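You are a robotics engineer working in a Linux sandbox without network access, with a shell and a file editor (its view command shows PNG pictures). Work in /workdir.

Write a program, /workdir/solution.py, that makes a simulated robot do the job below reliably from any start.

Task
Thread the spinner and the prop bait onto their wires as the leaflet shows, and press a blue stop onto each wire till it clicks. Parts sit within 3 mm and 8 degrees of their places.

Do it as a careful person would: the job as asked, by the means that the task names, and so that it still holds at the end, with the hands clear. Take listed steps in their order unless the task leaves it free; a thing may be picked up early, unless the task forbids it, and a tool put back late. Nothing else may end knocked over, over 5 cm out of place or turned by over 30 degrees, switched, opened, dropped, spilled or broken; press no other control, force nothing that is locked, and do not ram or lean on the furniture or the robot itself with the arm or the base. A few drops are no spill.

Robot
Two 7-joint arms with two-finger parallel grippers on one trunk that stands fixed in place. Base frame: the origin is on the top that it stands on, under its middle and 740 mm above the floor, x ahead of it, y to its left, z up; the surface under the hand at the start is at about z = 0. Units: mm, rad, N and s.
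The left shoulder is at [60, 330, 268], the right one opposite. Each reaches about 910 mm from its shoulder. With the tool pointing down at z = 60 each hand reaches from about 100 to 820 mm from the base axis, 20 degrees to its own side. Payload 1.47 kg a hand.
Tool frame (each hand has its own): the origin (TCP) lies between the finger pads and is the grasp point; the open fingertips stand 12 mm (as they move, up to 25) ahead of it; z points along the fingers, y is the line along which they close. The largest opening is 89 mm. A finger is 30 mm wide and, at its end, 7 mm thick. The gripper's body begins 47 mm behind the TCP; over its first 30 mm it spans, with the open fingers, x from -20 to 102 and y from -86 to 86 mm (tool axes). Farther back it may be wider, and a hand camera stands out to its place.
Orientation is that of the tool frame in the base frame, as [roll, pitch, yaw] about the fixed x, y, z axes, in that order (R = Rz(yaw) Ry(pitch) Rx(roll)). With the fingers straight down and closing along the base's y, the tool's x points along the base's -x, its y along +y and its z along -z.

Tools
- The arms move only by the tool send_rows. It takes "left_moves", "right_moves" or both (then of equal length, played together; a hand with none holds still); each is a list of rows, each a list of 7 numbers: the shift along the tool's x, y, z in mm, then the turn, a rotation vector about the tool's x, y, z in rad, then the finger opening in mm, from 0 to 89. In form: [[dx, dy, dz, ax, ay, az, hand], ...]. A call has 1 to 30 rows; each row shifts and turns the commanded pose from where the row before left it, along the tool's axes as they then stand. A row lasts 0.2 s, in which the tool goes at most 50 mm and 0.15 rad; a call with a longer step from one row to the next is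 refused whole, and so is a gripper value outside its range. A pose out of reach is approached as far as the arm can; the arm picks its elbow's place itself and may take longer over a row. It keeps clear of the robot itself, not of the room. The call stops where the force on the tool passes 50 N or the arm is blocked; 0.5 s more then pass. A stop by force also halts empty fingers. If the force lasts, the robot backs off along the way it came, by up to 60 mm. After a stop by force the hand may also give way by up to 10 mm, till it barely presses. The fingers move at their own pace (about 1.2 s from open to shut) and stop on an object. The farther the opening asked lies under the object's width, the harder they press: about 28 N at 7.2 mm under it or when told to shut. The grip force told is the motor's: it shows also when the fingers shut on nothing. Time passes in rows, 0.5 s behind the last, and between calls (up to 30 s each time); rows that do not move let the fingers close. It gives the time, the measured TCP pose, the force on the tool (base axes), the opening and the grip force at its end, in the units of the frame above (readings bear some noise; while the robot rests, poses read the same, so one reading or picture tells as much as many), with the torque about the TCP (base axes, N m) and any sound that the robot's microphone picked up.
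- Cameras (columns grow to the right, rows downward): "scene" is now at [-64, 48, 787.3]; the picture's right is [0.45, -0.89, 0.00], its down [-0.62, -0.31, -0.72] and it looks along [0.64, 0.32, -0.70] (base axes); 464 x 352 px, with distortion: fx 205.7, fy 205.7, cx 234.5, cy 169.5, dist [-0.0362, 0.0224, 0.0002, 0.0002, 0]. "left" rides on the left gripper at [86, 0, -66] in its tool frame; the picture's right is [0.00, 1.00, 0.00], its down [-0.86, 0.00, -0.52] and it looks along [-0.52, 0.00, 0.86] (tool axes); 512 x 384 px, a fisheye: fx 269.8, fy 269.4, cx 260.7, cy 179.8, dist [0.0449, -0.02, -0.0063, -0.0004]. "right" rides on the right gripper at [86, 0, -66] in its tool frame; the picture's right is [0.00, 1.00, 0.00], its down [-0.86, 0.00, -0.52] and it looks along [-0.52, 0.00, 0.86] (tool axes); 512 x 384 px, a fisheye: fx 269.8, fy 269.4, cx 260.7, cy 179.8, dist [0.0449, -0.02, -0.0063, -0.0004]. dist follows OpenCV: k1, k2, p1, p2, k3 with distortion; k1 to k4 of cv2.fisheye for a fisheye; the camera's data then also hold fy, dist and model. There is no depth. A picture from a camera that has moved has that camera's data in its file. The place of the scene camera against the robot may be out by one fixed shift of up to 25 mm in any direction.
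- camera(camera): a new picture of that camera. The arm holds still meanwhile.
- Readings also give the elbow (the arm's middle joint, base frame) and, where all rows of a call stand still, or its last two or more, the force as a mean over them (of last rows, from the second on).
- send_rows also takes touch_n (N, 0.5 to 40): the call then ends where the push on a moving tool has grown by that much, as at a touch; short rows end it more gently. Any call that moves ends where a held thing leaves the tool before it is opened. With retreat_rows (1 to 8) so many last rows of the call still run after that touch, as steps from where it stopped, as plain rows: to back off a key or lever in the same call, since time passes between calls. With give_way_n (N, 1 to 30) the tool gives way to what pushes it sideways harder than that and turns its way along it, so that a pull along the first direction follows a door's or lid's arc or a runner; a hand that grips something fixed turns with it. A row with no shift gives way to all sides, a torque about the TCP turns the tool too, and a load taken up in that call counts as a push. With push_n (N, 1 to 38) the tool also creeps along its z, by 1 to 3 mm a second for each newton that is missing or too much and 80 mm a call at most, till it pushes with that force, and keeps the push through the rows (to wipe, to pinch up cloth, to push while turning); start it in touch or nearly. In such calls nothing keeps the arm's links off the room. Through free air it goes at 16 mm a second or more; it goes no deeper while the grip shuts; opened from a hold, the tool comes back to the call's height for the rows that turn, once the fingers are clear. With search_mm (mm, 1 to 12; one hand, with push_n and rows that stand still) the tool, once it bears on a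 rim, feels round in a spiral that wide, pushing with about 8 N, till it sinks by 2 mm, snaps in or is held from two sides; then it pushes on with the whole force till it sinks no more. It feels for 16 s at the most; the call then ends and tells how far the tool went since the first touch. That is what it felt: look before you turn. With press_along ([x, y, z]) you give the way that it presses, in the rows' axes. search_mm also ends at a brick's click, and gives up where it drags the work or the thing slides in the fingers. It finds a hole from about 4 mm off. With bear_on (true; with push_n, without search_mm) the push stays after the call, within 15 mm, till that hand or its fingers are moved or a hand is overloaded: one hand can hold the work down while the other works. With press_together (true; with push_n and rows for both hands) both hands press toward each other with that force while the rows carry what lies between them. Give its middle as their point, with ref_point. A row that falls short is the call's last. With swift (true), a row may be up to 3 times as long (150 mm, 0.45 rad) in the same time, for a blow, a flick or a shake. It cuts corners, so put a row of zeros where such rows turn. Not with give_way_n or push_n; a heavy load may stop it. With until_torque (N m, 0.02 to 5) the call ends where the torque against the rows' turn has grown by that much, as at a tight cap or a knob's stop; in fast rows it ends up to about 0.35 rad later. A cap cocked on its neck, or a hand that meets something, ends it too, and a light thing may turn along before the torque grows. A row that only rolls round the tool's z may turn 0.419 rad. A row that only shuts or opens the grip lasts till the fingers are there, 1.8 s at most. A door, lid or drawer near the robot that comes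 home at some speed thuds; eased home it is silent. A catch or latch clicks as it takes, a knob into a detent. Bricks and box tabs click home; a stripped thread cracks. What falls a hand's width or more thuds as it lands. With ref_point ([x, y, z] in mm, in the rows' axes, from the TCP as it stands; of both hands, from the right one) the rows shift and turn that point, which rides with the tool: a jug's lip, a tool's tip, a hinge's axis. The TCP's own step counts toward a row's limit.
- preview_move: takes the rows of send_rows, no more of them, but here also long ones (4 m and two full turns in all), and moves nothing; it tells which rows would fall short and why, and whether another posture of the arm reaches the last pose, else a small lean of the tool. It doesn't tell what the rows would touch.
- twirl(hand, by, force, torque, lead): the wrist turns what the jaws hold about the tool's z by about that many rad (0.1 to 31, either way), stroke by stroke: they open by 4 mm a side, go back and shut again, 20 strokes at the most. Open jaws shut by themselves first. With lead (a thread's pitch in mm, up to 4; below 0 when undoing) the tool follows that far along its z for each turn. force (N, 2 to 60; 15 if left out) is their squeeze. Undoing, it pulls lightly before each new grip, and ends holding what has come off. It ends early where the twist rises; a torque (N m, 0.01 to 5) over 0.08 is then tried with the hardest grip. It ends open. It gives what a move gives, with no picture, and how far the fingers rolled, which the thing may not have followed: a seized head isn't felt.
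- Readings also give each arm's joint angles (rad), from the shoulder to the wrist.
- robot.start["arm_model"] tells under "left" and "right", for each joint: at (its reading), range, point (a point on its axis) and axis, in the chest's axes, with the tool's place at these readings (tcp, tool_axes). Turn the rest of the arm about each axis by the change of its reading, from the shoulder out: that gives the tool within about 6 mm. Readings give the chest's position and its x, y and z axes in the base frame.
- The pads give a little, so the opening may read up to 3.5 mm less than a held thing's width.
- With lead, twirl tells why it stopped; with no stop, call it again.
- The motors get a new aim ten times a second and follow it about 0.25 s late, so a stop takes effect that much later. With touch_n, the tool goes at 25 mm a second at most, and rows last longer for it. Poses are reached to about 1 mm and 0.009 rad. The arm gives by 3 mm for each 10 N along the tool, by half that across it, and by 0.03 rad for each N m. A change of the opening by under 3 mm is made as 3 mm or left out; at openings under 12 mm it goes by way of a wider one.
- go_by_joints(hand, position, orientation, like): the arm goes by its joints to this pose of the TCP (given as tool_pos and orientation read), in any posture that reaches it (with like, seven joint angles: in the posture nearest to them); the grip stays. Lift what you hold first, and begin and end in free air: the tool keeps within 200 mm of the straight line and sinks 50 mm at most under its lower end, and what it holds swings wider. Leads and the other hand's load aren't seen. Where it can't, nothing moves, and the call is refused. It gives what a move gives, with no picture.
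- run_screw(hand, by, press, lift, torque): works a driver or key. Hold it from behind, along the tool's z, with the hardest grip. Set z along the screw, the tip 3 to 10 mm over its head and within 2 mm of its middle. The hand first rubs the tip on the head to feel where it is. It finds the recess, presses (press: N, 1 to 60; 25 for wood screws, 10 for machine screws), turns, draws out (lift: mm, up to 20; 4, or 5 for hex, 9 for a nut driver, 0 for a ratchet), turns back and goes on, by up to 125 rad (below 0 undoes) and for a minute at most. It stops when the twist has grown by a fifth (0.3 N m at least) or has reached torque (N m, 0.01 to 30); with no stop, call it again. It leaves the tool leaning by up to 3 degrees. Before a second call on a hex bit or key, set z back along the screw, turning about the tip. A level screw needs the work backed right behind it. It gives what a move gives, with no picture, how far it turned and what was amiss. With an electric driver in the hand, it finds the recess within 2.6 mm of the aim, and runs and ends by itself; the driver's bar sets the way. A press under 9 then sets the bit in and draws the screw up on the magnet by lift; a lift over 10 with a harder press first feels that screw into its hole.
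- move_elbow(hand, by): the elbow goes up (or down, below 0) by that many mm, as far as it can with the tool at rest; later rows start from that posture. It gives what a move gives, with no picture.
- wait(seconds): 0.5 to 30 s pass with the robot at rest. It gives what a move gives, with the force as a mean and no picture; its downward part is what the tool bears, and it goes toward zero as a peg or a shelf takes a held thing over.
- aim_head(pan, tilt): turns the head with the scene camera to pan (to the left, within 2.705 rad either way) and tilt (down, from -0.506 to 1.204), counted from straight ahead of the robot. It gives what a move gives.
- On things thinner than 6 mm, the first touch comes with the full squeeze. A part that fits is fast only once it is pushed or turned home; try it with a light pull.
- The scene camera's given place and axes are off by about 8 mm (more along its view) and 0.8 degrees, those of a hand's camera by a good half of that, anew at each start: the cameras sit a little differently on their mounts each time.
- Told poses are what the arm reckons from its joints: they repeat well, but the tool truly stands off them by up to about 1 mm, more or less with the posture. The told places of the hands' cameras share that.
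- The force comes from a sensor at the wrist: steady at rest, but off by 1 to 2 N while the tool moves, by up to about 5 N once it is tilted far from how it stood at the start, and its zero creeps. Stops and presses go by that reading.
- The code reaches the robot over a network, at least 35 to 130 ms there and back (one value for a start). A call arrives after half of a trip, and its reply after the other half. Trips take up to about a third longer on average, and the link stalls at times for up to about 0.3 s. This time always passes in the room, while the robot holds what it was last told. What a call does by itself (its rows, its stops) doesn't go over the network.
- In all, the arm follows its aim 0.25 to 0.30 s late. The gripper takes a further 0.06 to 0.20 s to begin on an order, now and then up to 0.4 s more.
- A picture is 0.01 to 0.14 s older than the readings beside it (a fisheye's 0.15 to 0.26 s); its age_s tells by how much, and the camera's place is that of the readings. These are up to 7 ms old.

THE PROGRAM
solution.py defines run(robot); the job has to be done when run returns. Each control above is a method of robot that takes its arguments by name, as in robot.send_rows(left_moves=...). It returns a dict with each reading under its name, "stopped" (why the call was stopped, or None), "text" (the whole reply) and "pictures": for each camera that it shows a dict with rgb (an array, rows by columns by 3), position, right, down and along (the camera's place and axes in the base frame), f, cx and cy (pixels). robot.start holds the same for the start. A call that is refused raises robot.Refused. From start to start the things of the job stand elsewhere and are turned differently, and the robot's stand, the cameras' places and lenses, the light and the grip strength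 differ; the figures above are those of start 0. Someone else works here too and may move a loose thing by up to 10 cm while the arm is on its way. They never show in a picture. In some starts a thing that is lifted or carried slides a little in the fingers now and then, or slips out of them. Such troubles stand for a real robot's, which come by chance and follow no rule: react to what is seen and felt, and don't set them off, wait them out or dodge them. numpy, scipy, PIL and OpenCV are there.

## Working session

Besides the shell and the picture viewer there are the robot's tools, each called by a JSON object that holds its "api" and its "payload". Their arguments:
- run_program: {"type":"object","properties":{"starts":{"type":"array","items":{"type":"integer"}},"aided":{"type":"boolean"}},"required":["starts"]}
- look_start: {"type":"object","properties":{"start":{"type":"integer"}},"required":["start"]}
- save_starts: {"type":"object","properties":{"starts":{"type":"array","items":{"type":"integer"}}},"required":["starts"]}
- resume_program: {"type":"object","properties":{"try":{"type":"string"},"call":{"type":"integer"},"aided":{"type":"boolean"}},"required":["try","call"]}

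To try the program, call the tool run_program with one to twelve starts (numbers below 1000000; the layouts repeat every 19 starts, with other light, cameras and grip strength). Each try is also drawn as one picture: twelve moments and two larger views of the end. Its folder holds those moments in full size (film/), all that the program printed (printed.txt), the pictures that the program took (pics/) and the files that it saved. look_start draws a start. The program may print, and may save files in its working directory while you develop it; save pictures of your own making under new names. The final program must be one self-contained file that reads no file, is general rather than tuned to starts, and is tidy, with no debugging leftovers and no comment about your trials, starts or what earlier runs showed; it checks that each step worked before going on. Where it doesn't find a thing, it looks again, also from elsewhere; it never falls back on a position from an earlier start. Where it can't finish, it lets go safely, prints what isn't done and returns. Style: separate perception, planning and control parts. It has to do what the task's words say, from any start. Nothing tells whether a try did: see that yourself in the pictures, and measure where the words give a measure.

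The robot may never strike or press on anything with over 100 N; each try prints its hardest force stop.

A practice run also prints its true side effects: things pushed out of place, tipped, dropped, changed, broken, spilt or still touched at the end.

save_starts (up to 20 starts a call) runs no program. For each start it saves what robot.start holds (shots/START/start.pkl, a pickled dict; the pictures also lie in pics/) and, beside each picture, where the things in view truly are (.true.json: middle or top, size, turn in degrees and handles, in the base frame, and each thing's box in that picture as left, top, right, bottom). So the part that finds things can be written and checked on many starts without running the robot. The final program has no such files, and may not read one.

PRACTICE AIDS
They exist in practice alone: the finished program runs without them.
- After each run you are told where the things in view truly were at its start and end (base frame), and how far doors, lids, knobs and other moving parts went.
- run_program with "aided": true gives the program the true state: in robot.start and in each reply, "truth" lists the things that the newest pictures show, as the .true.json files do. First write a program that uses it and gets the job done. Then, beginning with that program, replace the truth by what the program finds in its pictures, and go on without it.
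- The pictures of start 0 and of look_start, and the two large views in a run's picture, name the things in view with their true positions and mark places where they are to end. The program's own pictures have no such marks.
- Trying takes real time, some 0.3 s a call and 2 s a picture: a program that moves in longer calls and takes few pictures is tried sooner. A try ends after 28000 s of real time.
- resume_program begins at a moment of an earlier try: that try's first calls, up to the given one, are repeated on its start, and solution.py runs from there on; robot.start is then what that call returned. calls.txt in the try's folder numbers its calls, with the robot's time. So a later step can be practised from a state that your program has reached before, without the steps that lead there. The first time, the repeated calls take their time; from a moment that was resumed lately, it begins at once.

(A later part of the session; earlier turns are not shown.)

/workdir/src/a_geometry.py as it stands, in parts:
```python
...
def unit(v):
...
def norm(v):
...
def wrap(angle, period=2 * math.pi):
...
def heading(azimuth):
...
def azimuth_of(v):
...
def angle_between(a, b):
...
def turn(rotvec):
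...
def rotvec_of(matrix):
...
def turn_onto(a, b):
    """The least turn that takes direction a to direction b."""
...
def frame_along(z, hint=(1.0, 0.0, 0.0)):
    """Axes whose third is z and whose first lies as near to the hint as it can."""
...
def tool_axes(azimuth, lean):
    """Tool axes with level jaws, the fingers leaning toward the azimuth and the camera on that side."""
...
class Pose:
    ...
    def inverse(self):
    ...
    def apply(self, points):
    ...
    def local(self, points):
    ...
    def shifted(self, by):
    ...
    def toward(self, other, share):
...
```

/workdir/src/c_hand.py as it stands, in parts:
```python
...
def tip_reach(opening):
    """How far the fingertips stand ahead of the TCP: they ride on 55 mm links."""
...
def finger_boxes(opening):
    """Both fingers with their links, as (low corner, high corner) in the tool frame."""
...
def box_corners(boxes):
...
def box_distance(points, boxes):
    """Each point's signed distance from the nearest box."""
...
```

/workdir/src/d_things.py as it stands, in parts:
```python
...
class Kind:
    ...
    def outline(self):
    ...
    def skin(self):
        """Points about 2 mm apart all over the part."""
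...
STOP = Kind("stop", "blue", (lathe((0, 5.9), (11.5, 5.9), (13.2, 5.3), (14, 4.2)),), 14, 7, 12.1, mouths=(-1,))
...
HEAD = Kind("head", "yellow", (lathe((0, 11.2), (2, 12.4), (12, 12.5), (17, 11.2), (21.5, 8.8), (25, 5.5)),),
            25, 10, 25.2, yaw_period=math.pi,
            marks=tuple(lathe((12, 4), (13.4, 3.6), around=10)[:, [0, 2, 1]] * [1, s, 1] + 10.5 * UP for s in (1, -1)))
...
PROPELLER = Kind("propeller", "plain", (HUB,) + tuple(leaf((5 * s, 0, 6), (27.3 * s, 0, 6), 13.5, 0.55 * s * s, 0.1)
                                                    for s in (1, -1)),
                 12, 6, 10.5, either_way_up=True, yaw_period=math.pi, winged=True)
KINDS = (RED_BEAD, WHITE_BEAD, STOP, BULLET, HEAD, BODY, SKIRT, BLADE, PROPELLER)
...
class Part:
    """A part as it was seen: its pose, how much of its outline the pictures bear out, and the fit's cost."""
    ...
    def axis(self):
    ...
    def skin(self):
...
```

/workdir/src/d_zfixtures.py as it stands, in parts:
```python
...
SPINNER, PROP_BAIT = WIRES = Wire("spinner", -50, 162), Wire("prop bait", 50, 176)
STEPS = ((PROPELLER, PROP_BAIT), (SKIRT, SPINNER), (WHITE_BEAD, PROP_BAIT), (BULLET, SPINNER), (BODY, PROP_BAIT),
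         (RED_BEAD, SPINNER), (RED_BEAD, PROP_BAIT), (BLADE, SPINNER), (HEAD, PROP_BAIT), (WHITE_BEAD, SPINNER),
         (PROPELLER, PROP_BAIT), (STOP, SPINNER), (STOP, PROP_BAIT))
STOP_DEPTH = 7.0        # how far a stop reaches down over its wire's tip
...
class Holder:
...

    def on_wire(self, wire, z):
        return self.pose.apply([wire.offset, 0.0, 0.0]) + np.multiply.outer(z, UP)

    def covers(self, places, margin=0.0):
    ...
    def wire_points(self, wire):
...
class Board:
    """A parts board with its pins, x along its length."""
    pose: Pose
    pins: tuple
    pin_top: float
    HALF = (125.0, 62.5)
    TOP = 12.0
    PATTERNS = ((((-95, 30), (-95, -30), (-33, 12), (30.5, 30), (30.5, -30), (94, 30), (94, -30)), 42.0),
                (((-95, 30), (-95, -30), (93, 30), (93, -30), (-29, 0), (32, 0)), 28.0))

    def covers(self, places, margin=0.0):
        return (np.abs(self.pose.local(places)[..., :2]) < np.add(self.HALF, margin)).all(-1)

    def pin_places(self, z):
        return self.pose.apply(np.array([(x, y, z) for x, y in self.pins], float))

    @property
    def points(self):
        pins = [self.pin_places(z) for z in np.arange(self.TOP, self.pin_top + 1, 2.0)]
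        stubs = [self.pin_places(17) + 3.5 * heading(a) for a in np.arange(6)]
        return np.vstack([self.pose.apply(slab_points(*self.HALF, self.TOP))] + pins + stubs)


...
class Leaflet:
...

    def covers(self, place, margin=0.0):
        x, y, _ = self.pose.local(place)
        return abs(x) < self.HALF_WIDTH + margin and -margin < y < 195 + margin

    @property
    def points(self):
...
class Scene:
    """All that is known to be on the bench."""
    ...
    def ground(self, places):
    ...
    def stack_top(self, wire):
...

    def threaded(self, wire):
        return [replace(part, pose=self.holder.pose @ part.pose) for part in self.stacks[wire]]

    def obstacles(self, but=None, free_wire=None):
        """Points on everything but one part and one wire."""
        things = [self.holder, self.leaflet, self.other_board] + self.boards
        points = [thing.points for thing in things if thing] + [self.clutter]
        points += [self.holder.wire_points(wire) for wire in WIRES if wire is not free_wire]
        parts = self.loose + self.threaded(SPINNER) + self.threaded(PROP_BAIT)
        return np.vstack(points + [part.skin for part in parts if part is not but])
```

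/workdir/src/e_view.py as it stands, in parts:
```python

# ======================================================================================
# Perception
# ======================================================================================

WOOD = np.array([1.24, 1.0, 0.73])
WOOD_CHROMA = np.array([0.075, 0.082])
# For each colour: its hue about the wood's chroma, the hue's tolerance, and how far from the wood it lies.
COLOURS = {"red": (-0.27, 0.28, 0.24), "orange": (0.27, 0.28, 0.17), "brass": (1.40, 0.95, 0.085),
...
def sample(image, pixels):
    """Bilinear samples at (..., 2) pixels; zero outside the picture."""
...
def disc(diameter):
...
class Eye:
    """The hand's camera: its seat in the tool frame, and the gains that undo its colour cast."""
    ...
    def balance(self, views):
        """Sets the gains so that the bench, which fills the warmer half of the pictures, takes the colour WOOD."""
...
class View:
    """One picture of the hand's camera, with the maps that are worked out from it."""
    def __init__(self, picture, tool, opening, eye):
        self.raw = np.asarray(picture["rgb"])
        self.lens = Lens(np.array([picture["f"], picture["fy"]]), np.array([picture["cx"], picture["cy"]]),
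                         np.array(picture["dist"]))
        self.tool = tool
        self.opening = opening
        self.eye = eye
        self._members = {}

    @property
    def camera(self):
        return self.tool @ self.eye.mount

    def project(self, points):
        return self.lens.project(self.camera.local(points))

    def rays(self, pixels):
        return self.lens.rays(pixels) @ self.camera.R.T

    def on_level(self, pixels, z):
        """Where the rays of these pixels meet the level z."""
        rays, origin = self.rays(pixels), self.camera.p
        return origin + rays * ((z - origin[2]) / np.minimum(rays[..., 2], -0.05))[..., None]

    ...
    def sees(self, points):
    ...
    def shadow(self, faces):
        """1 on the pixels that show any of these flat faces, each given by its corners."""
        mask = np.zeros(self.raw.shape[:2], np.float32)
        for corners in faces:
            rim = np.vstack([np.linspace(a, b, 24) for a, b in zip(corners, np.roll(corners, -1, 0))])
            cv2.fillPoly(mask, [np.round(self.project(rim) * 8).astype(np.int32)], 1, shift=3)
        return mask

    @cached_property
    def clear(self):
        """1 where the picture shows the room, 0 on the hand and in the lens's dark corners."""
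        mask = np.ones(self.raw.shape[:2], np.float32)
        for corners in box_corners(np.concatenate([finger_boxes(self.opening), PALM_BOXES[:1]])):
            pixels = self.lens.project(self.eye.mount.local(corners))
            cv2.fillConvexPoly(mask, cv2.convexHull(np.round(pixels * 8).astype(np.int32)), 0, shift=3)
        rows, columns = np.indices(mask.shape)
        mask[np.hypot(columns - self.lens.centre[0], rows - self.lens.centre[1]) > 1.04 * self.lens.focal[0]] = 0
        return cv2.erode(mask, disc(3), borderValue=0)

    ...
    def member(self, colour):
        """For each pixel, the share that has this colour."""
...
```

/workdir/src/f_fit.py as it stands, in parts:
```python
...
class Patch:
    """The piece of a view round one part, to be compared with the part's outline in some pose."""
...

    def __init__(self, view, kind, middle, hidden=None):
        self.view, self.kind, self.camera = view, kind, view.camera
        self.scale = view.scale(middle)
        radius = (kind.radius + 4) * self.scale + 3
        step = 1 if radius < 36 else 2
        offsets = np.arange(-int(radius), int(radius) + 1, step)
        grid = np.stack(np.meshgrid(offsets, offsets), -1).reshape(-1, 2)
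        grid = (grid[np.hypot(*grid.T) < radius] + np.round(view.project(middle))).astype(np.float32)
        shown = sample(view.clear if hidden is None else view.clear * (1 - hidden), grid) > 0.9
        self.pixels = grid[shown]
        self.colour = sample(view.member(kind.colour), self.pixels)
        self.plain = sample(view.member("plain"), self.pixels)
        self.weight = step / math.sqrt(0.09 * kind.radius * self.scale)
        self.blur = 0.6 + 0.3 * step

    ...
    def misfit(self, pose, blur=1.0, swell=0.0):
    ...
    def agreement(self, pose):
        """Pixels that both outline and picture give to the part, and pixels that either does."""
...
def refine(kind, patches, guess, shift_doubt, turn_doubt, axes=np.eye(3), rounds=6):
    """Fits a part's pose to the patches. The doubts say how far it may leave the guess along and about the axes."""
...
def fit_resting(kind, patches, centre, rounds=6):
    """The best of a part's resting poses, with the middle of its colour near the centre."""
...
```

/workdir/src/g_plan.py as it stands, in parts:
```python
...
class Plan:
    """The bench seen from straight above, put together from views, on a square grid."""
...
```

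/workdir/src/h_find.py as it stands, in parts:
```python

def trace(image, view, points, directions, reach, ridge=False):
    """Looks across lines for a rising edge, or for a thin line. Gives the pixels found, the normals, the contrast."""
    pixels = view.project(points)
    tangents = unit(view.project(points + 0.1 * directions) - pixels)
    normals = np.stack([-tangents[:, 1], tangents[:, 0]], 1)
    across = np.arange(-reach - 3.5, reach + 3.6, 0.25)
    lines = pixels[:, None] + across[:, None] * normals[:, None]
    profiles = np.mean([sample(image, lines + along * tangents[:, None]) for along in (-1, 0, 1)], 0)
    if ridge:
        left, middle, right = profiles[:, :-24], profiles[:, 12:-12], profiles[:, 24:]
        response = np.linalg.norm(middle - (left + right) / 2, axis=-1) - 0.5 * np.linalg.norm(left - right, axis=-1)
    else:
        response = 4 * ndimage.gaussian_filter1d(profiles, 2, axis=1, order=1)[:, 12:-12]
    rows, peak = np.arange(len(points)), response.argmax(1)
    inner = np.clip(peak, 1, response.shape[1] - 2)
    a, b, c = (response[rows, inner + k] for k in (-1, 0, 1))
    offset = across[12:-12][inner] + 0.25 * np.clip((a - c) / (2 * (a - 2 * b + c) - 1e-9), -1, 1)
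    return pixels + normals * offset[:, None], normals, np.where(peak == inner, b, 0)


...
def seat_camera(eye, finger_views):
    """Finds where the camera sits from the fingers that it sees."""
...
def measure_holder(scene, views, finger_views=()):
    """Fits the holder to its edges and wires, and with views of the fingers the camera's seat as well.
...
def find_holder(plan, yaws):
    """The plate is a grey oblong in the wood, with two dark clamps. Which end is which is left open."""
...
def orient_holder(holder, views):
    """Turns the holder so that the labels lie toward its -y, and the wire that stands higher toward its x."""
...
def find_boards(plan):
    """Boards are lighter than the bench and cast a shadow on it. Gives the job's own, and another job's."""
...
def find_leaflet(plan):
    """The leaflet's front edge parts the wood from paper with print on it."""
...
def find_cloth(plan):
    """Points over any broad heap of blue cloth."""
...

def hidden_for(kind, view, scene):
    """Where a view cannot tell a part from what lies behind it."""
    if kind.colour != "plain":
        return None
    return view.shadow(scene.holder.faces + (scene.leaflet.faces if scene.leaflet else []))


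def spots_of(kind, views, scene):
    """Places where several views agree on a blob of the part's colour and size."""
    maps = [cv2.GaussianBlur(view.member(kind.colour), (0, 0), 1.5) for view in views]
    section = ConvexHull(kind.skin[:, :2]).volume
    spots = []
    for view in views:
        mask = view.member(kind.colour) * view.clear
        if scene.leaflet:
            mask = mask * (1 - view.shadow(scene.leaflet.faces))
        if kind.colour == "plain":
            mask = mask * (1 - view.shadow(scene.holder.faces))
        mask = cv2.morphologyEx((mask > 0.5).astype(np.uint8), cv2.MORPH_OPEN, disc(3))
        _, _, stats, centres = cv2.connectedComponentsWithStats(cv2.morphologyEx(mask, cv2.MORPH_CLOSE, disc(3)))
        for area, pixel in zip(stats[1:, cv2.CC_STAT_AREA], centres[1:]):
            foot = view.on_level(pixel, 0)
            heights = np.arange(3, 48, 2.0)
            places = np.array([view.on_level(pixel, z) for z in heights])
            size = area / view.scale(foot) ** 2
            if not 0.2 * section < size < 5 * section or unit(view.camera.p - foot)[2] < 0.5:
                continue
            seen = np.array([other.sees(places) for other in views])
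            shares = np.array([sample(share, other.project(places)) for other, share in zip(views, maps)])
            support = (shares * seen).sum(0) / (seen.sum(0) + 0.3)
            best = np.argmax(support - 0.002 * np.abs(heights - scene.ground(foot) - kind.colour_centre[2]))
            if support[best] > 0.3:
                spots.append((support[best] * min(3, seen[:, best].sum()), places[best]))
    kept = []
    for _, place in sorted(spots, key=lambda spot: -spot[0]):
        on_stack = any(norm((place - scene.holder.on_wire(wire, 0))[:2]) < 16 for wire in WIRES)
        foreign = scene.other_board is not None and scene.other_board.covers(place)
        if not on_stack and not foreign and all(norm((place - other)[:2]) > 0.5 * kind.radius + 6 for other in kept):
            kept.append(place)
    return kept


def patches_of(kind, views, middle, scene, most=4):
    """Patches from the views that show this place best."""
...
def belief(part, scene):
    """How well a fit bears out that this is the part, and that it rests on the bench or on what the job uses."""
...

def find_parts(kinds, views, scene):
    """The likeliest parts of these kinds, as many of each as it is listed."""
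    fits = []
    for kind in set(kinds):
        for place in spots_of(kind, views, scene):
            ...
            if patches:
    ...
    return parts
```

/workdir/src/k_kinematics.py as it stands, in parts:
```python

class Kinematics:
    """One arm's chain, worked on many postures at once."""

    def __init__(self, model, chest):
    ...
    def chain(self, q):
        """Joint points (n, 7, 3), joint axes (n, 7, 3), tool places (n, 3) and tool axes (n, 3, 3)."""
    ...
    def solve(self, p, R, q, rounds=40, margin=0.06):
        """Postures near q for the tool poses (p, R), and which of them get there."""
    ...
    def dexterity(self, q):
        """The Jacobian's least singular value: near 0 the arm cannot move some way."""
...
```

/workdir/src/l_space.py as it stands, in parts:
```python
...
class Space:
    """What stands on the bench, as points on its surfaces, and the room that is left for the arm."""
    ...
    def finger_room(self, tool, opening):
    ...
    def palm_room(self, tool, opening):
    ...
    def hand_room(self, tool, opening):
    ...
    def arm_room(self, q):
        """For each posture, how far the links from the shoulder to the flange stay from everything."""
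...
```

```bash
cd /workdir && python - <<'EOF'
s=open('src/d_things.py').read()
s=s.replace('''                 12, 6, 10.5, either_way_up=True''','''                 12, 7, 10.5, either_way_up=True''')
s+='''
    @property
    def both_ways(self):
        """The poses in which the part may count as the right way up."""
        flip = Pose(self.kind.height * UP, turn([math.pi, 0, 0]))
        return (self.pose, self.pose @ flip) if self.kind.either_way_up else (self.pose,)
'''
open('src/d_things.py','w').write(s)

s=open('src/f_fit.py').read()
s=s.replace("def __init__(self, view, kind, middle, hidden=None):","def __init__(self, view, kind, middle, hidden=None, margin=4.0):").replace("radius = (kind.radius + 4) * self.scale + 3","radius = (kind.radius + margin) * self.scale + 3")
open('src/f_fit.py','w').write(s)

s=open('src/e_view.py').read()
s=s.replace('''    @cached_property
    def clear(self):''','''    def outline_mask(self, shapes):
        """1 on the pixels within the convex outline of any of these sets of points."""
        mask = np.zeros(self.raw.shape[:2], np.float32)
        for points in shapes:
            cv2.fillConvexPoly(mask, cv2.convexHull(np.round(self.project(points) * 8).astype(np.int32)), 1, shift=3)
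        return mask

    @cached_property
    def clear(self):''')
a=s.index("        mask = np.ones(self.raw.shape[:2], np.float32)\n        for corners in box_corners"); b=s.index("        rows, columns = np.indices")
s=s[:a]+"        boxes = np.concatenate([finger_boxes(self.opening), PALM_BOXES[:1]])\n        mask = 1 - self.outline_mask(self.tool.apply(box_corners(boxes)))\n"+s[b:]
open('src/e_view.py','w').write(s)

s=open('src/d_zfixtures.py').read()
s=s.replace('''    def threaded(self, wire):
        return [replace(part, pose=self.holder.pose @ part.pose) for part in self.stacks[wire]]

    def obstacles(self, but=None, free_wire=None):
        """Points on everything but one part and one wire."""''','''    def threaded(self, wires=WIRES):
        return [replace(part, pose=self.holder.pose @ part.pose) for wire in wires for part in self.stacks[wire]]

    def obstacles(self, but=None):
        """Points on everything but one part."""''')
s=s.replace('''        points += [self.holder.wire_points(wire) for wire in WIRES if wire is not free_wire]
        parts = self.loose + self.threaded(SPINNER) + self.threaded(PROP_BAIT)
        return np.vstack(points + [part.skin for part in parts if part is not but])''','''        points += [self.holder.wire_points(wire) for wire in WIRES]
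        points += [part.skin for part in self.loose if part is not but]
        points += [self.holder.pose.apply(part.skin) for wire in WIRES for part in self.stacks[wire] if part is not but]
        return np.vstack(points)''')
s=s.replace('''    def on_wire(self, wire, z):''','''    @property
    def yaw(self):
        return azimuth_of(self.pose.R[:, 0])

    def on_wire(self, wire, z):''')
s=s.replace('''    def covers(self, place, margin=0.0):
        x, y, _ = self.pose.local(place)
        return abs(x) < self.HALF_WIDTH + margin and -margin < y < 195 + margin

''','')
open('src/d_zfixtures.py','w').write(s)

s=open('src/h_find.py').read()
a=s.index("def hidden_for"); b=s.index("def spots_of")
s=s[:a]+'''def hidden_for(kind, view, scene):
    """Where a view shows threaded parts, or cannot tell this kind of part from what lies behind it."""
    mask = cv2.dilate(view.outline_mask([part.pose.apply(part.kind.outline) for part in scene.threaded()]), disc(5))
    if kind.colour == "plain":
        mask = np.maximum(mask, view.shadow(scene.holder.faces + (scene.leaflet.faces if scene.leaflet else [])))
    return mask


'''+s[b:]
s=s.replace('''        mask = view.member(kind.colour) * view.clear
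        if scene.leaflet:
            mask = mask * (1 - view.shadow(scene.leaflet.faces))
        if kind.colour == "plain":
            mask = mask * (1 - view.shadow(scene.holder.faces))
''','''        mask = view.member(kind.colour) * view.clear * (1 - hidden_for(kind, view, scene))
        if scene.leaflet:
            mask *= 1 - view.shadow(scene.leaflet.faces)
''')
s=s.replace('''        on_stack = any(norm((place - scene.holder.on_wire(wire, 0))[:2]) < 16 for wire in WIRES)
''','').replace("if not on_stack and not foreign and","if not foreign and")
a=s.index("def find_parts")
s=s[:a]+'''def find_parts(kinds, views, scene, known=()):
    """The likeliest parts of these kinds, as many of each as it is listed, apart from those already known."""
    def taken(place, parts):
        return any(cKDTree(part.skin).query(place)[0] < 5 or norm(part.middle - place) < 11 for part in parts)

    fits = []
    for kind in dict.fromkeys(kinds):
        for place in spots_of(kind, views, scene):
            patches = [] if taken(place, known) else patches_of(kind, views, place, scene)
            if patches:
                fits.append(fit_resting(kind, patches, place, rounds=3))
    wanted, parts = list(kinds), []
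    for fit in sorted(fits, key=lambda fit: -belief(fit, scene)):
        if fit.kind in wanted and belief(fit, scene) > LEAST_BELIEF and not taken(fit.middle, parts + list(known)):
            wanted.remove(fit.kind)
            parts.append(settled(fit, scene))
    return parts


def settled(part, scene):
    """A part that stands nearly straight is set straight, and one that is nearly on a top is set on it."""
    R, sign = part.pose.R, np.sign(part.axis[2])
    if not part.kind.rest_tilt and angle_between(part.axis, sign * UP) < (0.14 if part.kind.winged else 0.09):
        R = turn_onto(part.axis, sign * UP) @ R
    part = replace(part, pose=Pose(part.middle - R @ part.kind.middle, R))
    above = part.skin[:, 2].min() - scene.ground(part.middle)
    on_pin = any((np.linalg.norm(board.pin_places(0)[:, :2] - part.middle[:2], axis=1) < 6).any()
                 for board in scene.boards)
    if on_pin and part.kind is PROPELLER:
        above -= Board.PROPELLER_SEAT
    elif on_pin and above > 2:
        above -= Board.STUB
    DBG('settled', part.kind.name, 'above', round(float(above), 1))
    return replace(part, pose=part.pose.shifted(-above * UP)) if -7 < above < 3.5 else part


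def find_again(part, views, scene):
    """The part from close by, if the newest view still shows it where it was."""
    centre = part.pose.apply(part.kind.colour_centre)
    places = [place for place in spots_of(part.kind, views, scene) if norm((place - centre)[:2]) < 9]
    for place in places + [centre]:
        patches = patches_of(part.kind, views, place, scene, most=len(views))
        if patches:
            fit = fit_resting(part.kind, patches, place)
            newest = [patch.agreement(fit.pose) for patch in patches if patch.view is views[-1]]
            DBG('again', fit.kind.name, fit.middle, fit.axis, round(belief(fit, scene), 2), [round(float(b / e), 2) for b, e in newest], len(patches))
            if belief(fit, scene) > LEAST_BELIEF and all(both > 0.6 * fit.kind.usual_match * either for both, either in newest):
                return settled(fit, scene)
    return None


def find_in_hand(kind, held, view, scene):
    """Where the part sits between the fingers, in the tool frame; None if the view does not show it."""
    guess = view.tool @ held
    middle = guess.apply(kind.middle)
    axes = frame_along(middle - view.camera.p, view.tool.R[:, 0])
    hidden = hidden_for(kind, view, scene) if kind.colour == "plain" else None
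    wide = Patch(view, kind, middle, hidden, margin=12.0)
    if len(wide.pixels) < 50:
        return None
    slides = [guess.shifted(axes[:, 0] * d) for d in sorted(np.arange(-10, 11, 2.0), key=abs)]
    guess = min(slides, key=lambda pose: np.square(wide.misfit(pose, 1.5)).sum())
    patch = Patch(view, kind, guess.apply(kind.middle), hidden)
    if patch.agreement(guess)[1] < 0.3 * patch.weight ** 2 * (kind.grip_width * patch.scale / 2) ** 2 * math.pi:
        return None
    fit = refine(kind, [patch], guess, (5, 0.3, 0), (0, 0.03, 0), axes)
    DBG('in hand', (view.tool.inverse() @ fit.pose).apply(kind.middle) - held.apply(kind.middle), rotvec_of(held.R @ (view.tool.inverse() @ fit.pose).R.T).round(2), round(fit.match, 2))
    return view.tool.inverse() @ fit.pose if fit.match > 0.62 * kind.usual_match else None


def find_yaw(part, views):
    """The turn of a threaded blade or propeller about its wire, from the edges along its wings."""
    def edginess(yaw):
        pose, total = Pose(part.pose.p, turn(UP * yaw)), 0.0
        for view, wing in itertools.product(views, part.kind.pieces[1:]):
            rim = pose.apply(wing[:24])
            along = unit(view.project(np.roll(rim, -1, 0)) - view.project(np.roll(rim, 1, 0)))
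            pixels, across = view.project(rim), along[:, ::-1] * [1, -1]
            step = np.linalg.norm(sample(view.rgb, pixels + 1.3 * across) - sample(view.rgb, pixels - 1.3 * across), axis=1)
            outer = np.hypot(wing[:24, 0], wing[:24, 1]) > 10
            total += (np.sqrt(np.minimum(step, 50)) - 2.5)[outer & view.sees(rim)].sum()
        return total

    return max(np.arange(0, part.kind.yaw_period, 0.02), key=edginess)
'''
s=s.replace("\n\ndef trace(image","\n\nLEAST_BELIEF = 0.68\n\n\ndef trace(image",1)
open('src/h_find.py','w').write(s)
s=open('src/d_zfixtures.py').read()
s=s.replace('''    TOP = 12.0
''','''    TOP = 12.0
    STUB = 5.0                  # each pin stands in a stub this high
    PROPELLER_SEAT = 8.0        # and a propeller sits this high on its pin
''').replace("self.pin_places(17)","self.pin_places(self.TOP + self.STUB)")
open('src/d_zfixtures.py','w').write(s)
s=open('src/k_kinematics.py').read()
s=s.replace("\n\nclass Kinematics","""

# ======================================================================================
# Planning
# ======================================================================================

class Kinematics""",1)
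s+='''
    def seeds(self, place):
        """Postures to start a search from: the elbow up and swung to either side, the wrist in its several ways."""
        azimuth = azimuth_of(place - self.shoulder)
        wrists = ((0, 0.5, 0), (0, -0.6, 0), (1.5, 0.8, -1.5), (-1.5, 0.8, 1.5),
                  (0, 0.8, 2.5), (0, 0.8, -2.5), (1.5, 0.8, 1.5), (-1.5, 0.8, -1.5))
        return np.array([(swing - azimuth, 0.3, -swing, 2.0, *wrist)
                         for swing in (-1.0, -0.5, 0.0, 0.5, 1.0) for wrist in wrists])
'''
open('src/k_kinematics.py','w').write(s)
EOF
cat > src/m_planner.py <<'EOF'


TRAVEL_HEIGHT = 300.0
BORE_LEAN = math.radians(46)        # at this lean the camera looks straight down the bore of a held part
FLOOR_GAP = 1.7                     # between the fingers and what the part rests on


def raised(pose, z=TRAVEL_HEIGHT):
    return Pose(np.array([pose.p[0], pose.p[1], max(z, pose.p[2])]), pose.R)


def facing(tool):
    """The level direction toward the camera's side of the hand."""
    return unit(np.cross(UP, tool.R[:, 1]) * [1, 1, 0])


def holding(held, foot, yaw):
    """The tool pose that holds a part upright with its foot there."""
    return Pose(foot, turn(UP * yaw)) @ held.inverse()


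def cheapest(candidates, appraise, tries=40):
    """The best plan from (least cost, candidate) pairs; appraise gives (further cost, plan) or None."""
    best, best_cost = None, math.inf
    for cost, candidate in sorted(candidates, key=lambda pair: pair[0]):
        if cost >= best_cost - 0.4 or tries <= 0:
            break
        result = appraise(candidate)
        if result is not None:
            tries -= 1 if result[1] is None else 6
            if result[1] is not None and cost + result[0] < best_cost:
                best, best_cost = result[1], cost + result[0]
    return best, best_cost


@dataclass(frozen=True)
class Grasp:
    tool: Pose
    held: Pose              # the part in the tool frame
    width: float
    opening: float
    hover: Pose = None
    aside: Pose = None      # a second place to look from
    posture: np.ndarray = None


@dataclass(frozen=True)
class Threading:
    yaw: float              # of the part
    lowest: float           # how far down the hand can carry the part's foot
    lookouts: tuple
    posture: np.ndarray


@dataclass(frozen=True)
class Stroke:
    """Tool poses to go through, from a posture at travelling height over the first."""
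    poses: tuple
    posture: np.ndarray


class Planner:
    """Chooses poses and postures that the arm reaches and that keep it clear of what is on the bench."""

    def __init__(self, kinematics, scene, joints, but=None):
        self.kinematics, self.scene, self.joints = kinematics, scene, joints
        self.space = Space(kinematics, scene.obstacles(but))
        self.tool = kinematics.pose(joints)

    def off_radial(self, tool):
        return abs(wrap(azimuth_of(facing(tool)) - azimuth_of(tool.p - self.kinematics.shoulder)))

    def posture(self, poses):
        """(cost, posture): the best posture over the first pose from which the arm can go through them all."""
        kinematics, high = self.kinematics, raised(poses[0])
        wrist = high.p - 255 * high.R[:, 2] - kinematics.shoulder
        if norm(wrist) > 800:
            return 0.0, None
        first, good = kinematics.solve(high.p, high.R, np.vstack([self.joints, kinematics.seeds(high.p)]), 40, 0.2)
        first = first[good]
        first = first[np.unique(np.round(first / 0.25), axis=0, return_index=True)[1]]
        cost, q = 0.12 * np.abs(first - self.joints).sum(1), first
        for pose in (high,) + tuple(poses):
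            if not len(q):
                break
            previous, (q, good) = q, kinematics.solve(pose.p, pose.R, q, 25, 0.1)
            strain = (15 * np.maximum(0, 0.2 - kinematics.dexterity(q)) + 2 * np.maximum(0, q[:, 3] - 2.7)
                      + np.maximum(0, 520 - kinematics.chain(q)[0][:, 3, 2]) / 150)
            cost = cost + (strain + 0.3 * np.abs(q - previous).sum(1)) / math.sqrt(len(poses) + 1)
            good &= (self.space.arm_room(q) > 10) & (np.abs(q - previous).max(1) < 1.3)
            first, q, cost = first[good], q[good], cost[good]
        return (float(cost.min()), first[cost.argmin()]) if len(first) else (0.0, None)

    def swing_is_clear(self, posture):
        """Whether the arm stays high and clear while its joints turn evenly to this posture."""
        q = np.linspace(self.joints, posture, 24)
        _, _, p, R = self.kinematics.chain(q)
        return (p[:, 2].min() > 255 and self.space.arm_room(q).min() > 5
                and all(self.space.palm_room(Pose(*pose), 40) > 10 for pose in zip(p, R)))

    def way_room(self, a, b, opening):
        count = int(norm(b.p - a.p) / 14) + 2
        return min(self.space.hand_room(a.toward(b, share), opening) for share in np.linspace(0, 1, count))

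    # ---- picking ----

    @staticmethod
    def pad_points(R, height, width, opening):
        """Places on the pads for the part, as (margin to the pad's edge, point), that keep the fingers off the floor."""
        slope_x, slope_y, slope_z = R[2]
        spare = height - FLOOR_GAP - abs(slope_y) * (opening / 2 + 7)
        even = min(7.0, spare / (abs(slope_x) - slope_z))
        for x in (even - PAD_HALF_WIDTH, 5 - PAD_HALF_WIDTH, -4.0, PAD_HALF_WIDTH - even):
            depth = min(7.0, (spare - PAD_HALF_WIDTH * abs(slope_x) - x * slope_x) / -slope_z)
            margin = min(depth, PAD_HALF_WIDTH - abs(x))
            if margin > 2.7:
                yield margin, np.array([x, 0.0, tip_reach(width) - depth])

    def _grasps(self, part, pose, point, R, width, cost):
        """(cost, grasp) for the ways to take the part at this point with these tool axes."""
        if R[2, 2] > -0.4:
            return
        height = point[2] - part.skin[:, 2].min()
        for slack, slack_cost in ((14, 0.0), (7, 0.7)):
            for margin, pad in self.pad_points(R, height, width, width + slack):
                tool = Pose(point - R @ pad, R)
                stays = 0.0 if self.tool.gap(tool)[1] < 0.12 and norm((self.tool.p - tool.p)[:2]) < 15 else 1.0
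                yield (cost + slack_cost + stays + 0.25 * (7 - margin) + 0.02 * (pad[0] + PAD_HALF_WIDTH)
                       + 1.2 * self.off_radial(tool) * math.hypot(R[0, 2], R[1, 2]) + 2 * abs(R[2, 1]),
                       Grasp(tool, tool.inverse() @ pose, width, width + slack))

    def _approach(self, grasp, part):
        """(cost, grasp with its way in), or None where the hand has no room."""
        tool, opening = grasp.tool, grasp.opening
        own = np.vstack([grasp.held.apply(part.kind.skin)])
        if self.space.hand_room(tool, opening) < 0.9 or box_distance(own, finger_boxes(grasp.width + 2)).min() < -0.5:
            return None
        lowest = tool.apply(box_corners(finger_boxes(opening)).reshape(-1, 3))[:, 2].min()
        hover = tool.shifted(UP * max(35.0, part.skin[:, 2].max() + 16 - lowest))
        room = min(self.way_room(tool.shifted(4 * UP), hover, opening), self.way_room(hover, raised(hover), opening) - 2)
        if room < 1.2:
            return None
        for offset in (-55 * facing(tool), 50 * tool.R[:, 1], -50 * tool.R[:, 1], 45 * UP):
            aside = hover.shifted(offset + 15 * UP)
            if min(self.way_room(raised(hover), aside, opening), self.way_room(aside, hover, opening)) > 5:
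                cost, posture = self.posture((hover, aside, tool))
                if posture is not None:
                    return cost + 0.5 * max(0.0, 5.5 - room), replace(grasp, hover=hover, aside=aside, posture=posture)
                if self.posture((hover, tool))[1] is None:
                    break
        return 0.0, None

    def grasp(self, part, wire):
        """A grasp from which the part can be threaded, or None."""
        kind, candidates, threadings = part.kind, [], {}
        for pose in part.both_ways:
            reference = -UP if abs(part.axis[2]) < 0.6 else part.middle - self.kinematics.shoulder
            first = azimuth_of(pose.R.T @ reference)
            spins = (0.0, math.pi) if kind.winged else first + np.arange(24) * math.pi / 12
            for spin, lean in itertools.product(spins, np.radians((10, 22, 34, 46, 58, 70, 80, 90, 100))):
                candidates += self._grasps(part, pose, pose.apply(kind.grip_height * UP), pose.R @ tool_axes(spin, lean),
                                           kind.grip_width, 4 * abs(lean - BORE_LEAN))

        def appraise(grasp):
            result = self._approach(grasp, part)
            if result is None or result[1] is None:
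                return result
            key = np.round(np.append(grasp.held.R[:, :] if kind.yaw_period else grasp.held.R[:, 2], grasp.held.p / 9), 1)
            if key.tobytes() not in threadings:
                threadings[key.tobytes()] = self.threading(kind, grasp.held, grasp.opening, wire)
            threading, cost = threadings[key.tobytes()]
            return result[0] + cost, result[1] if threading else None

        return cheapest(candidates, appraise, 60 if kind is HEAD else 30)[0]

    # ---- threading ----

    def lookouts(self, tool, opening):
        """Two places behind and beside this one to see the wire from, with wood behind a held part if that can be."""
        holder, good = self.scene.holder, []
        for back, side in itertools.product((70, 45, 100, 10), (50, -50, 75, -75)):
            pose = tool.shifted(side * tool.R[:, 1] - back * facing(tool))
            eye, pad = pose.apply(CAMERA_MOUNT.p), pose.apply([-10, 0, 20])
            behind = eye + (pad - eye) * (eye[2] - holder.TOP) / max(eye[2] - pad[2], 30)
            grey = holder.covers(behind, 24) or (self.scene.leaflet and self.scene.leaflet.pose.local(behind)[1] > -24)
            good.append((bool(grey), len(good), side, pose))
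        chosen = []
        for _, _, side, pose in sorted(good, key=lambda entry: entry[:2]):
            if all(side * other < 0 for other, _ in chosen) and self.way_room(pose, tool, opening) > 6:
                chosen.append((side, pose))
        return tuple(pose for _, pose in reversed(chosen))

    def over_wires(self, kind, held, wire, yaw):
        """The tool pose that holds the part over its wire, clear of both tips."""
        hang = max(0.0, -kind.outline[:, 2].min(), -held.local(box_corners(finger_boxes(20)[:1])[0])[:, 2].min())
        return holding(held, self.scene.holder.on_wire(wire, PROP_BAIT.tip + hang + 12), yaw)

    def threading(self, kind, held, opening, wire):
        """(plan or None, cost) for bringing a held part down its wire."""
        holder = self.scene.holder
        seat = wire.tip - STOP_DEPTH if kind is STOP else self.scene.stack_top(wire)
        candidates = []
        for step in range(24):
            yaw = holder.yaw + step * math.pi / 12
            askew = abs(wrap(yaw - holder.yaw, kind.yaw_period)) if kind.yaw_period else 0.0
            askew_cost = (askew > 0.1) * 1.2 + askew * (0.5 if kind.winged else 4.0)
            candidates.append((askew_cost + 0.7 * self.off_radial(self.over_wires(kind, held, wire, yaw)), yaw))

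        def appraise(yaw):
            over, lowest = self.over_wires(kind, held, wire, yaw), math.inf
            for z in np.linspace(wire.tip + 10, seat, int((wire.tip + 10 - seat) / 4) + 2):
                tool = holding(held, holder.on_wire(wire, z), yaw)
                if self.space.palm_room(tool, opening) < 4 or min(
                        self.space.finger_room(tool, width) for width in (kind.grip_width, opening)) < 0.4:
                    break
                lowest = z
            if lowest > max(seat, wire.tip - 14) + 1:
                return None
            lookouts = self.lookouts(over, opening)
            if len(lookouts) < 2:
                return None
            cost, posture = self.posture(lookouts + (over, holding(held, holder.on_wire(wire, lowest), yaw)))
            return cost + (lowest - seat) / 40, posture if posture is None else Threading(yaw, lowest, lookouts, posture)

        return cheapest(candidates, appraise, 20)

    def pressing(self, wire):
        """Two lookouts and the pose with the shut fingertips straight over the wire's stop."""
        top = self.scene.holder.on_wire(wire, PROP_BAIT.tip + STOP.height + 8 + tip_reach(0))
        radial = azimuth_of(top - self.kinematics.shoulder)

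        def appraise(azimuth):
            over = Pose(top, tool_axes(azimuth, 0.0))
            poses = tuple(over.shifted(side * over.R[:, 1] + 25 * facing(over)) for side in (55, -55)) + (over,)
            cost, posture = self.posture(poses + (over.shifted(-35 * UP),))
            return cost, posture if posture is None else Stroke(poses, posture)

        return cheapest([(0.4 * abs(a), radial + a) for a in np.arange(-3, 3.1, 0.5)], appraise)[0]

    # ---- looking ----

    def viewing(self, place, azimuth, slant, distance):
        """A stroke to where the camera sees the place from this far, looking along the azimuth and so far off plumb."""
        camera = place + distance * (math.cos(slant) * UP - math.sin(slant) * heading(azimuth))

        def appraise(pose):
            if self.way_room(pose, raised(pose), 0) < 12 or pose.apply([-15, 0, 25])[2] < 20:
                return None
            cost, posture = self.posture((pose,))
            return cost, posture if posture is None else Stroke((pose,), posture)

        candidates = []
        for turn_by, lean in itertools.product(np.arange(-6, 6) * math.pi / 6, np.radians((0, 15, 31, 46, 60))):
            R = tool_axes(azimuth + turn_by, lean)
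            pose = Pose(camera - R @ CAMERA_MOUNT.p, R)
            x, y, z = unit((pose @ CAMERA_MOUNT).local(place))
            if z > 0.75 and -0.45 < y < (0.02 if abs(x) < 0.3 else 0.3):
                candidates.append((4 * (1 - z) + self.off_radial(pose) * math.sin(lean), pose))
        return cheapest(candidates, appraise, 16)[0]
EOF
cat > src/p_arm.py <<'EOF'


# ======================================================================================
# Control
# ======================================================================================

def reading_pose(reading, hand):
    return Pose(np.array(reading[hand + "_tool_pos"], float),
                Rotation.from_euler("xyz", reading[hand + "_orientation"]).as_matrix())


class Arm:
    """One arm with its gripper and camera. It keeps track of the commanded pose, on which all rows build."""

    def __init__(self, robot, hand):
        self.robot, self.hand, self.reading = robot, hand, robot.start
        chest = Pose(np.array(self.reading["chest position"]), np.array(self.reading["chest axes"]).T)
        self.kinematics = Kinematics(self.reading["arm_model"][hand], chest)
        self.eye = Eye()
        self.aim = self.pose
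        self.asked_opening = min(89.0, self.opening)
        self.heard = []

    @property
    def pose(self):
        return reading_pose(self.reading, self.hand)

    @property
    def joints(self):
        return np.array(self.reading[self.hand + "_joint angles"])

    @property
    def force(self):
        return np.array(self.reading[self.hand + "_force"])

    @property
    def opening(self):
        return float(self.reading[self.hand + "_opening"])

    def _note(self, reading):
        self.reading = reading
        if reading.get("heard"):
            self.heard.append(str(reading["heard"]))
            DBG('heard', reading["heard"])

    def move(self, *goals, step=45.0, opening=None, rest=0, **guard):
        """Goes through the goals along straight lines, then rests for so many rows. True if it got there."""
        if opening is not None:
            self.asked_opening = float(np.clip(opening, 0, 89))
        rows, last = [], self.aim
        for start, goal in zip((self.aim,) + goals, goals):
            distance, angle = start.gap(goal)
            count = max(1, math.ceil(distance / step), math.ceil(angle / 0.13))
            for pose in (start.toward(goal, (i + 1) / count) for i in range(count)):
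                change, last = last.inverse() @ pose, pose
                rows.append([float(x) for x in (*change.p, *rotvec_of(change.R), self.asked_opening)])
        rows += [[0.0] * 6 + [self.asked_opening]] * rest
        for first in range(0, len(rows), 30):
            self._note(self.robot.send_rows(**{self.hand + "_moves": rows[first:first + 30]}, **guard))
            if self.reading["stopped"]:
                break
        distance, angle = self.pose.gap(last)
        gave_way = "give_way_n" in guard
        arrived = not self.reading["stopped"] and (gave_way or (distance < 3 and angle < 0.04))
        self.aim = last if arrived and not gave_way else Pose(self.pose.p, last.R if angle < 0.015 else self.pose.R)
        DBG('short', round(distance, 1), round(angle, 2), self.reading["stopped"]) if not arrived and not guard else 0
        return arrived

    def shift(self, by, **how):
        return self.move(self.aim.shifted(by), **how)

    def place(self, goal, step=10.0):
        """Moves, and then makes up for what the arm falls short."""
        arrived = self.move(goal, step=step, rest=2)
        for _ in range(2):
            miss = goal.apply([-10, 0, 20]) - self.pose.apply([-10, 0, 20])
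            if not arrived or norm(miss) < 0.55:
                break
            arrived = self.shift(miss, rest=2)
        return arrived

    def grip(self, opening):
        self.move(self.aim, opening=opening)

    def swing(self, goal, posture):
        """Goes by the joints. True if it got there."""
        try:
            self._note(self.robot.go_by_joints(
                hand=self.hand, position=[float(x) for x in goal.p], like=[float(x) for x in posture],
                orientation=[float(x) for x in Rotation.from_matrix(goal.R).as_euler("xyz")]))
        except self.robot.Refused:
            DBG('refused', goal.p, posture, self.joints)
            return False
        distance, angle = self.pose.gap(goal)
        arrived = distance < 4 and angle < 0.04
        self.aim = goal if arrived else self.pose
        DBG('swing off', distance, angle, posture, self.joints) if not arrived or np.abs(posture - self.joints).max() > 0.4 else 0
        return arrived

    def look(self):
        """A view from where the arm rests."""
        picture = self.robot.camera(camera=self.hand)["pictures"][self.hand]
        view = View(picture, self.pose, self.opening, self.eye)
        DBG_VIEW(view)
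        return view
EOF
cat > src/q_job.py <<'EOF'


class Unfinished(Exception):
    """A step that could not be done."""


# Camera places for the survey, as distance and bearing from the left shoulder, with the hand's azimuth.
SURVEY = ((535, 21, 20), (715, 22, 25), (785, 11, 15), (660, 3, 5), (510, 0, 0), (525, -18, -15), (395, -24, -45),
          (340, 5, -45))
SURVEY_HEIGHT = 340.0


class Job:
    def __init__(self, robot):
        self.robot = robot
        self.arm = Arm(robot, "left")
        self.scene = None
        self.steps_left = list(STEPS)

    def planner(self, but=None):
        return Planner(self.arm.kinematics, self.scene, self.arm.joints, but)

    # ---- getting about ----

    def park_other_arm(self):
        other = Arm(self.robot, "right")
        x, y, _ = other.kinematics.shoulder + [270, 130, 0]
        high = raised(other.pose, 350.0)
        other.move(high, Pose(np.array([x, y, high.p[2]]), high.R))

    def rise(self):
        if self.arm.aim.p[2] < TRAVEL_HEIGHT - 2:
            self.arm.move(raised(self.arm.aim))

    def travel(self, pose, posture):
        """Goes up, and over to travelling height above the pose. True if it got there."""
        arm, goal = self.arm, raised(pose)
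        self.rise()
        if np.abs(posture - arm.joints).max() < 0.25 and arm.move(goal):
            return True
        if self.planner().swing_is_clear(posture) and arm.swing(goal, posture):
            return True
        DBG('travel by rows')
        arm.move(goal)
        if np.abs(posture - arm.joints).max() > 0.5:
            arm.move(raised(arm.aim, TRAVEL_HEIGHT + 70))
            arm.swing(raised(goal, TRAVEL_HEIGHT + 70), posture)
        return arm.move(goal)

    def view_from(self, pose):
        self.arm.move(pose, rest=2)
        return self.arm.look()

    def views_of(self, place, directions, distance):
        """Views of a place along each of the (azimuth, slant) directions that the arm can manage."""
        views = []
        for azimuth, slant in directions:
            stroke = self.planner().viewing(place, azimuth, slant, distance)
            if stroke and self.travel(stroke.poses[0], stroke.posture):
                views.append(self.view_from(stroke.poses[0]))
        return views

    # ---- looking round ----

    def survey_views(self, sway=0.0):
        """Views straight down over all of the bench that the arm reaches; a sway moves them all."""
        arm, poses = self.arm, []
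        for distance, bearing, azimuth in SURVEY:
            R = tool_axes(math.radians(azimuth) + 2 * sway, CAMERA_PITCH)
            camera = arm.kinematics.shoulder * [1, 1, 0] + distance * heading(math.radians(bearing) + 0.4 * sway)
            poses.append(Pose(camera + SURVEY_HEIGHT * UP - R @ CAMERA_MOUNT.p, R))
        self.rise()
        arm.move(raised(poses[0]), opening=0)
        return [self.view_from(pose) for pose in poses]

    def first_survey(self):
        """Finds out how the camera sits, and what is where."""
        arm, views, finger_views = self.arm, [], []
        for sway in (0.0, 0.2, -0.15):
            views += self.survey_views(sway)
            if not finger_views:
                arm.eye.balance(views)
                finger_views = self.finger_views(views)
                seat_camera(arm.eye, finger_views)
                views = [view.afresh() for view in views]
            self.scene = find_scene(views, arm.kinematics.shoulder, finger_views)
            if self.scene:
                self.scene.loose = find_parts([kind for kind, _ in STEPS], views, self.scene)
                DBG_SCENE(self)
                return
        raise Unfinished("the wire holder was not found")

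    def finger_views(self, survey):
        """Views of the fingers at three openings, from where the survey showed them against the lightest ground."""
        lightest = max(survey, key=lambda view: np.percentile(view.grey[190:300, 130:390][
            view.clear[190:300, 130:390] > 0], 15))
        self.arm.move(lightest.tool)
        views = []
        for opening in (25, 55, 89):
            self.arm.grip(opening)
            self.arm.move(rest=1)
            views.append(self.arm.look())
        return views

    def look_for(self, kind, views):
        """Adds a part of this kind to the scene, if the views show one that it does not have."""
        found = find_parts([kind], views, self.scene, self.scene.loose) if views else []
        self.scene.loose += found
        DBG('look for', kind.name, [(part.middle, part.axis) for part in found])
        return found[0] if found else None

    def search(self, kind, near=None):
        """Looks for a part round where it was, and then all over the bench."""
        part = None
        if near is not None:
            radial = azimuth_of(near - self.arm.kinematics.shoulder)
            self.arm.move(raised(self.arm.aim), opening=0)
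            views = self.views_of(near, [(radial + 1.0, 0.25), (radial - 1.0, 0.25), (radial, 0.35)], SURVEY_HEIGHT)
            part = self.look_for(kind, views)
        for sway in (0.0, 0.2, -0.15):
            if part is None:
                views = self.survey_views(sway)
                self.follow_holder(views)
                self.scene.loose = find_parts([kind for kind, _ in self.steps_left], views, self.scene)
                part = next((part for part in self.scene.loose if part.kind is kind), None)
        return part

    def follow_holder(self, views):
        """Brings the holder's place up to date. True if the views show it."""
        holder = find_holder_again(self.scene, views)
        DBG('holder', holder and (holder.pose.p - self.scene.holder.pose.p).round(1), holder and round(math.degrees(wrap(holder.yaw - self.scene.holder.yaw)), 1))
        if holder:
            self.scene.holder = holder
        return holder is not None

    # ---- picking ----

    def choose(self, kind):
        """Of the loose parts of a kind, the one that is easiest to take."""
        shoulder = self.arm.kinematics.shoulder
        parts = [part for part in self.scene.loose if part.kind is kind]
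        return min(parts, key=lambda part: 300 * (not part.upright) + abs(norm((part.middle - shoulder)[:2]) - 560),
                   default=None)

    def renew(self, part, views):
        """Puts what the views show of a part in its place in the scene; None if it has gone from there."""
        seen = find_again(part, views, self.scene)
        self.scene.loose = [other for other in self.scene.loose if other is not part] + ([seen] if seen else [])
        return seen

    def reach_for(self, part, wire):
        """Brings the hand over the part. Gives the part as last seen, and the grasp if the hand is ready for it."""
        arm, views, slanted = self.arm, [], False
        for _ in range(4):
            grasp = self.planner(part).grasp(part, wire)
            if views and grasp and arm.aim.gap(grasp.hover)[0] < 14 and arm.aim.gap(grasp.hover)[1] < 0.15:
                return part, grasp
            DBG_GRASP(self, part, grasp)
            if grasp is None:
                return part, None
            if not self.travel(grasp.hover, grasp.posture):
                continue
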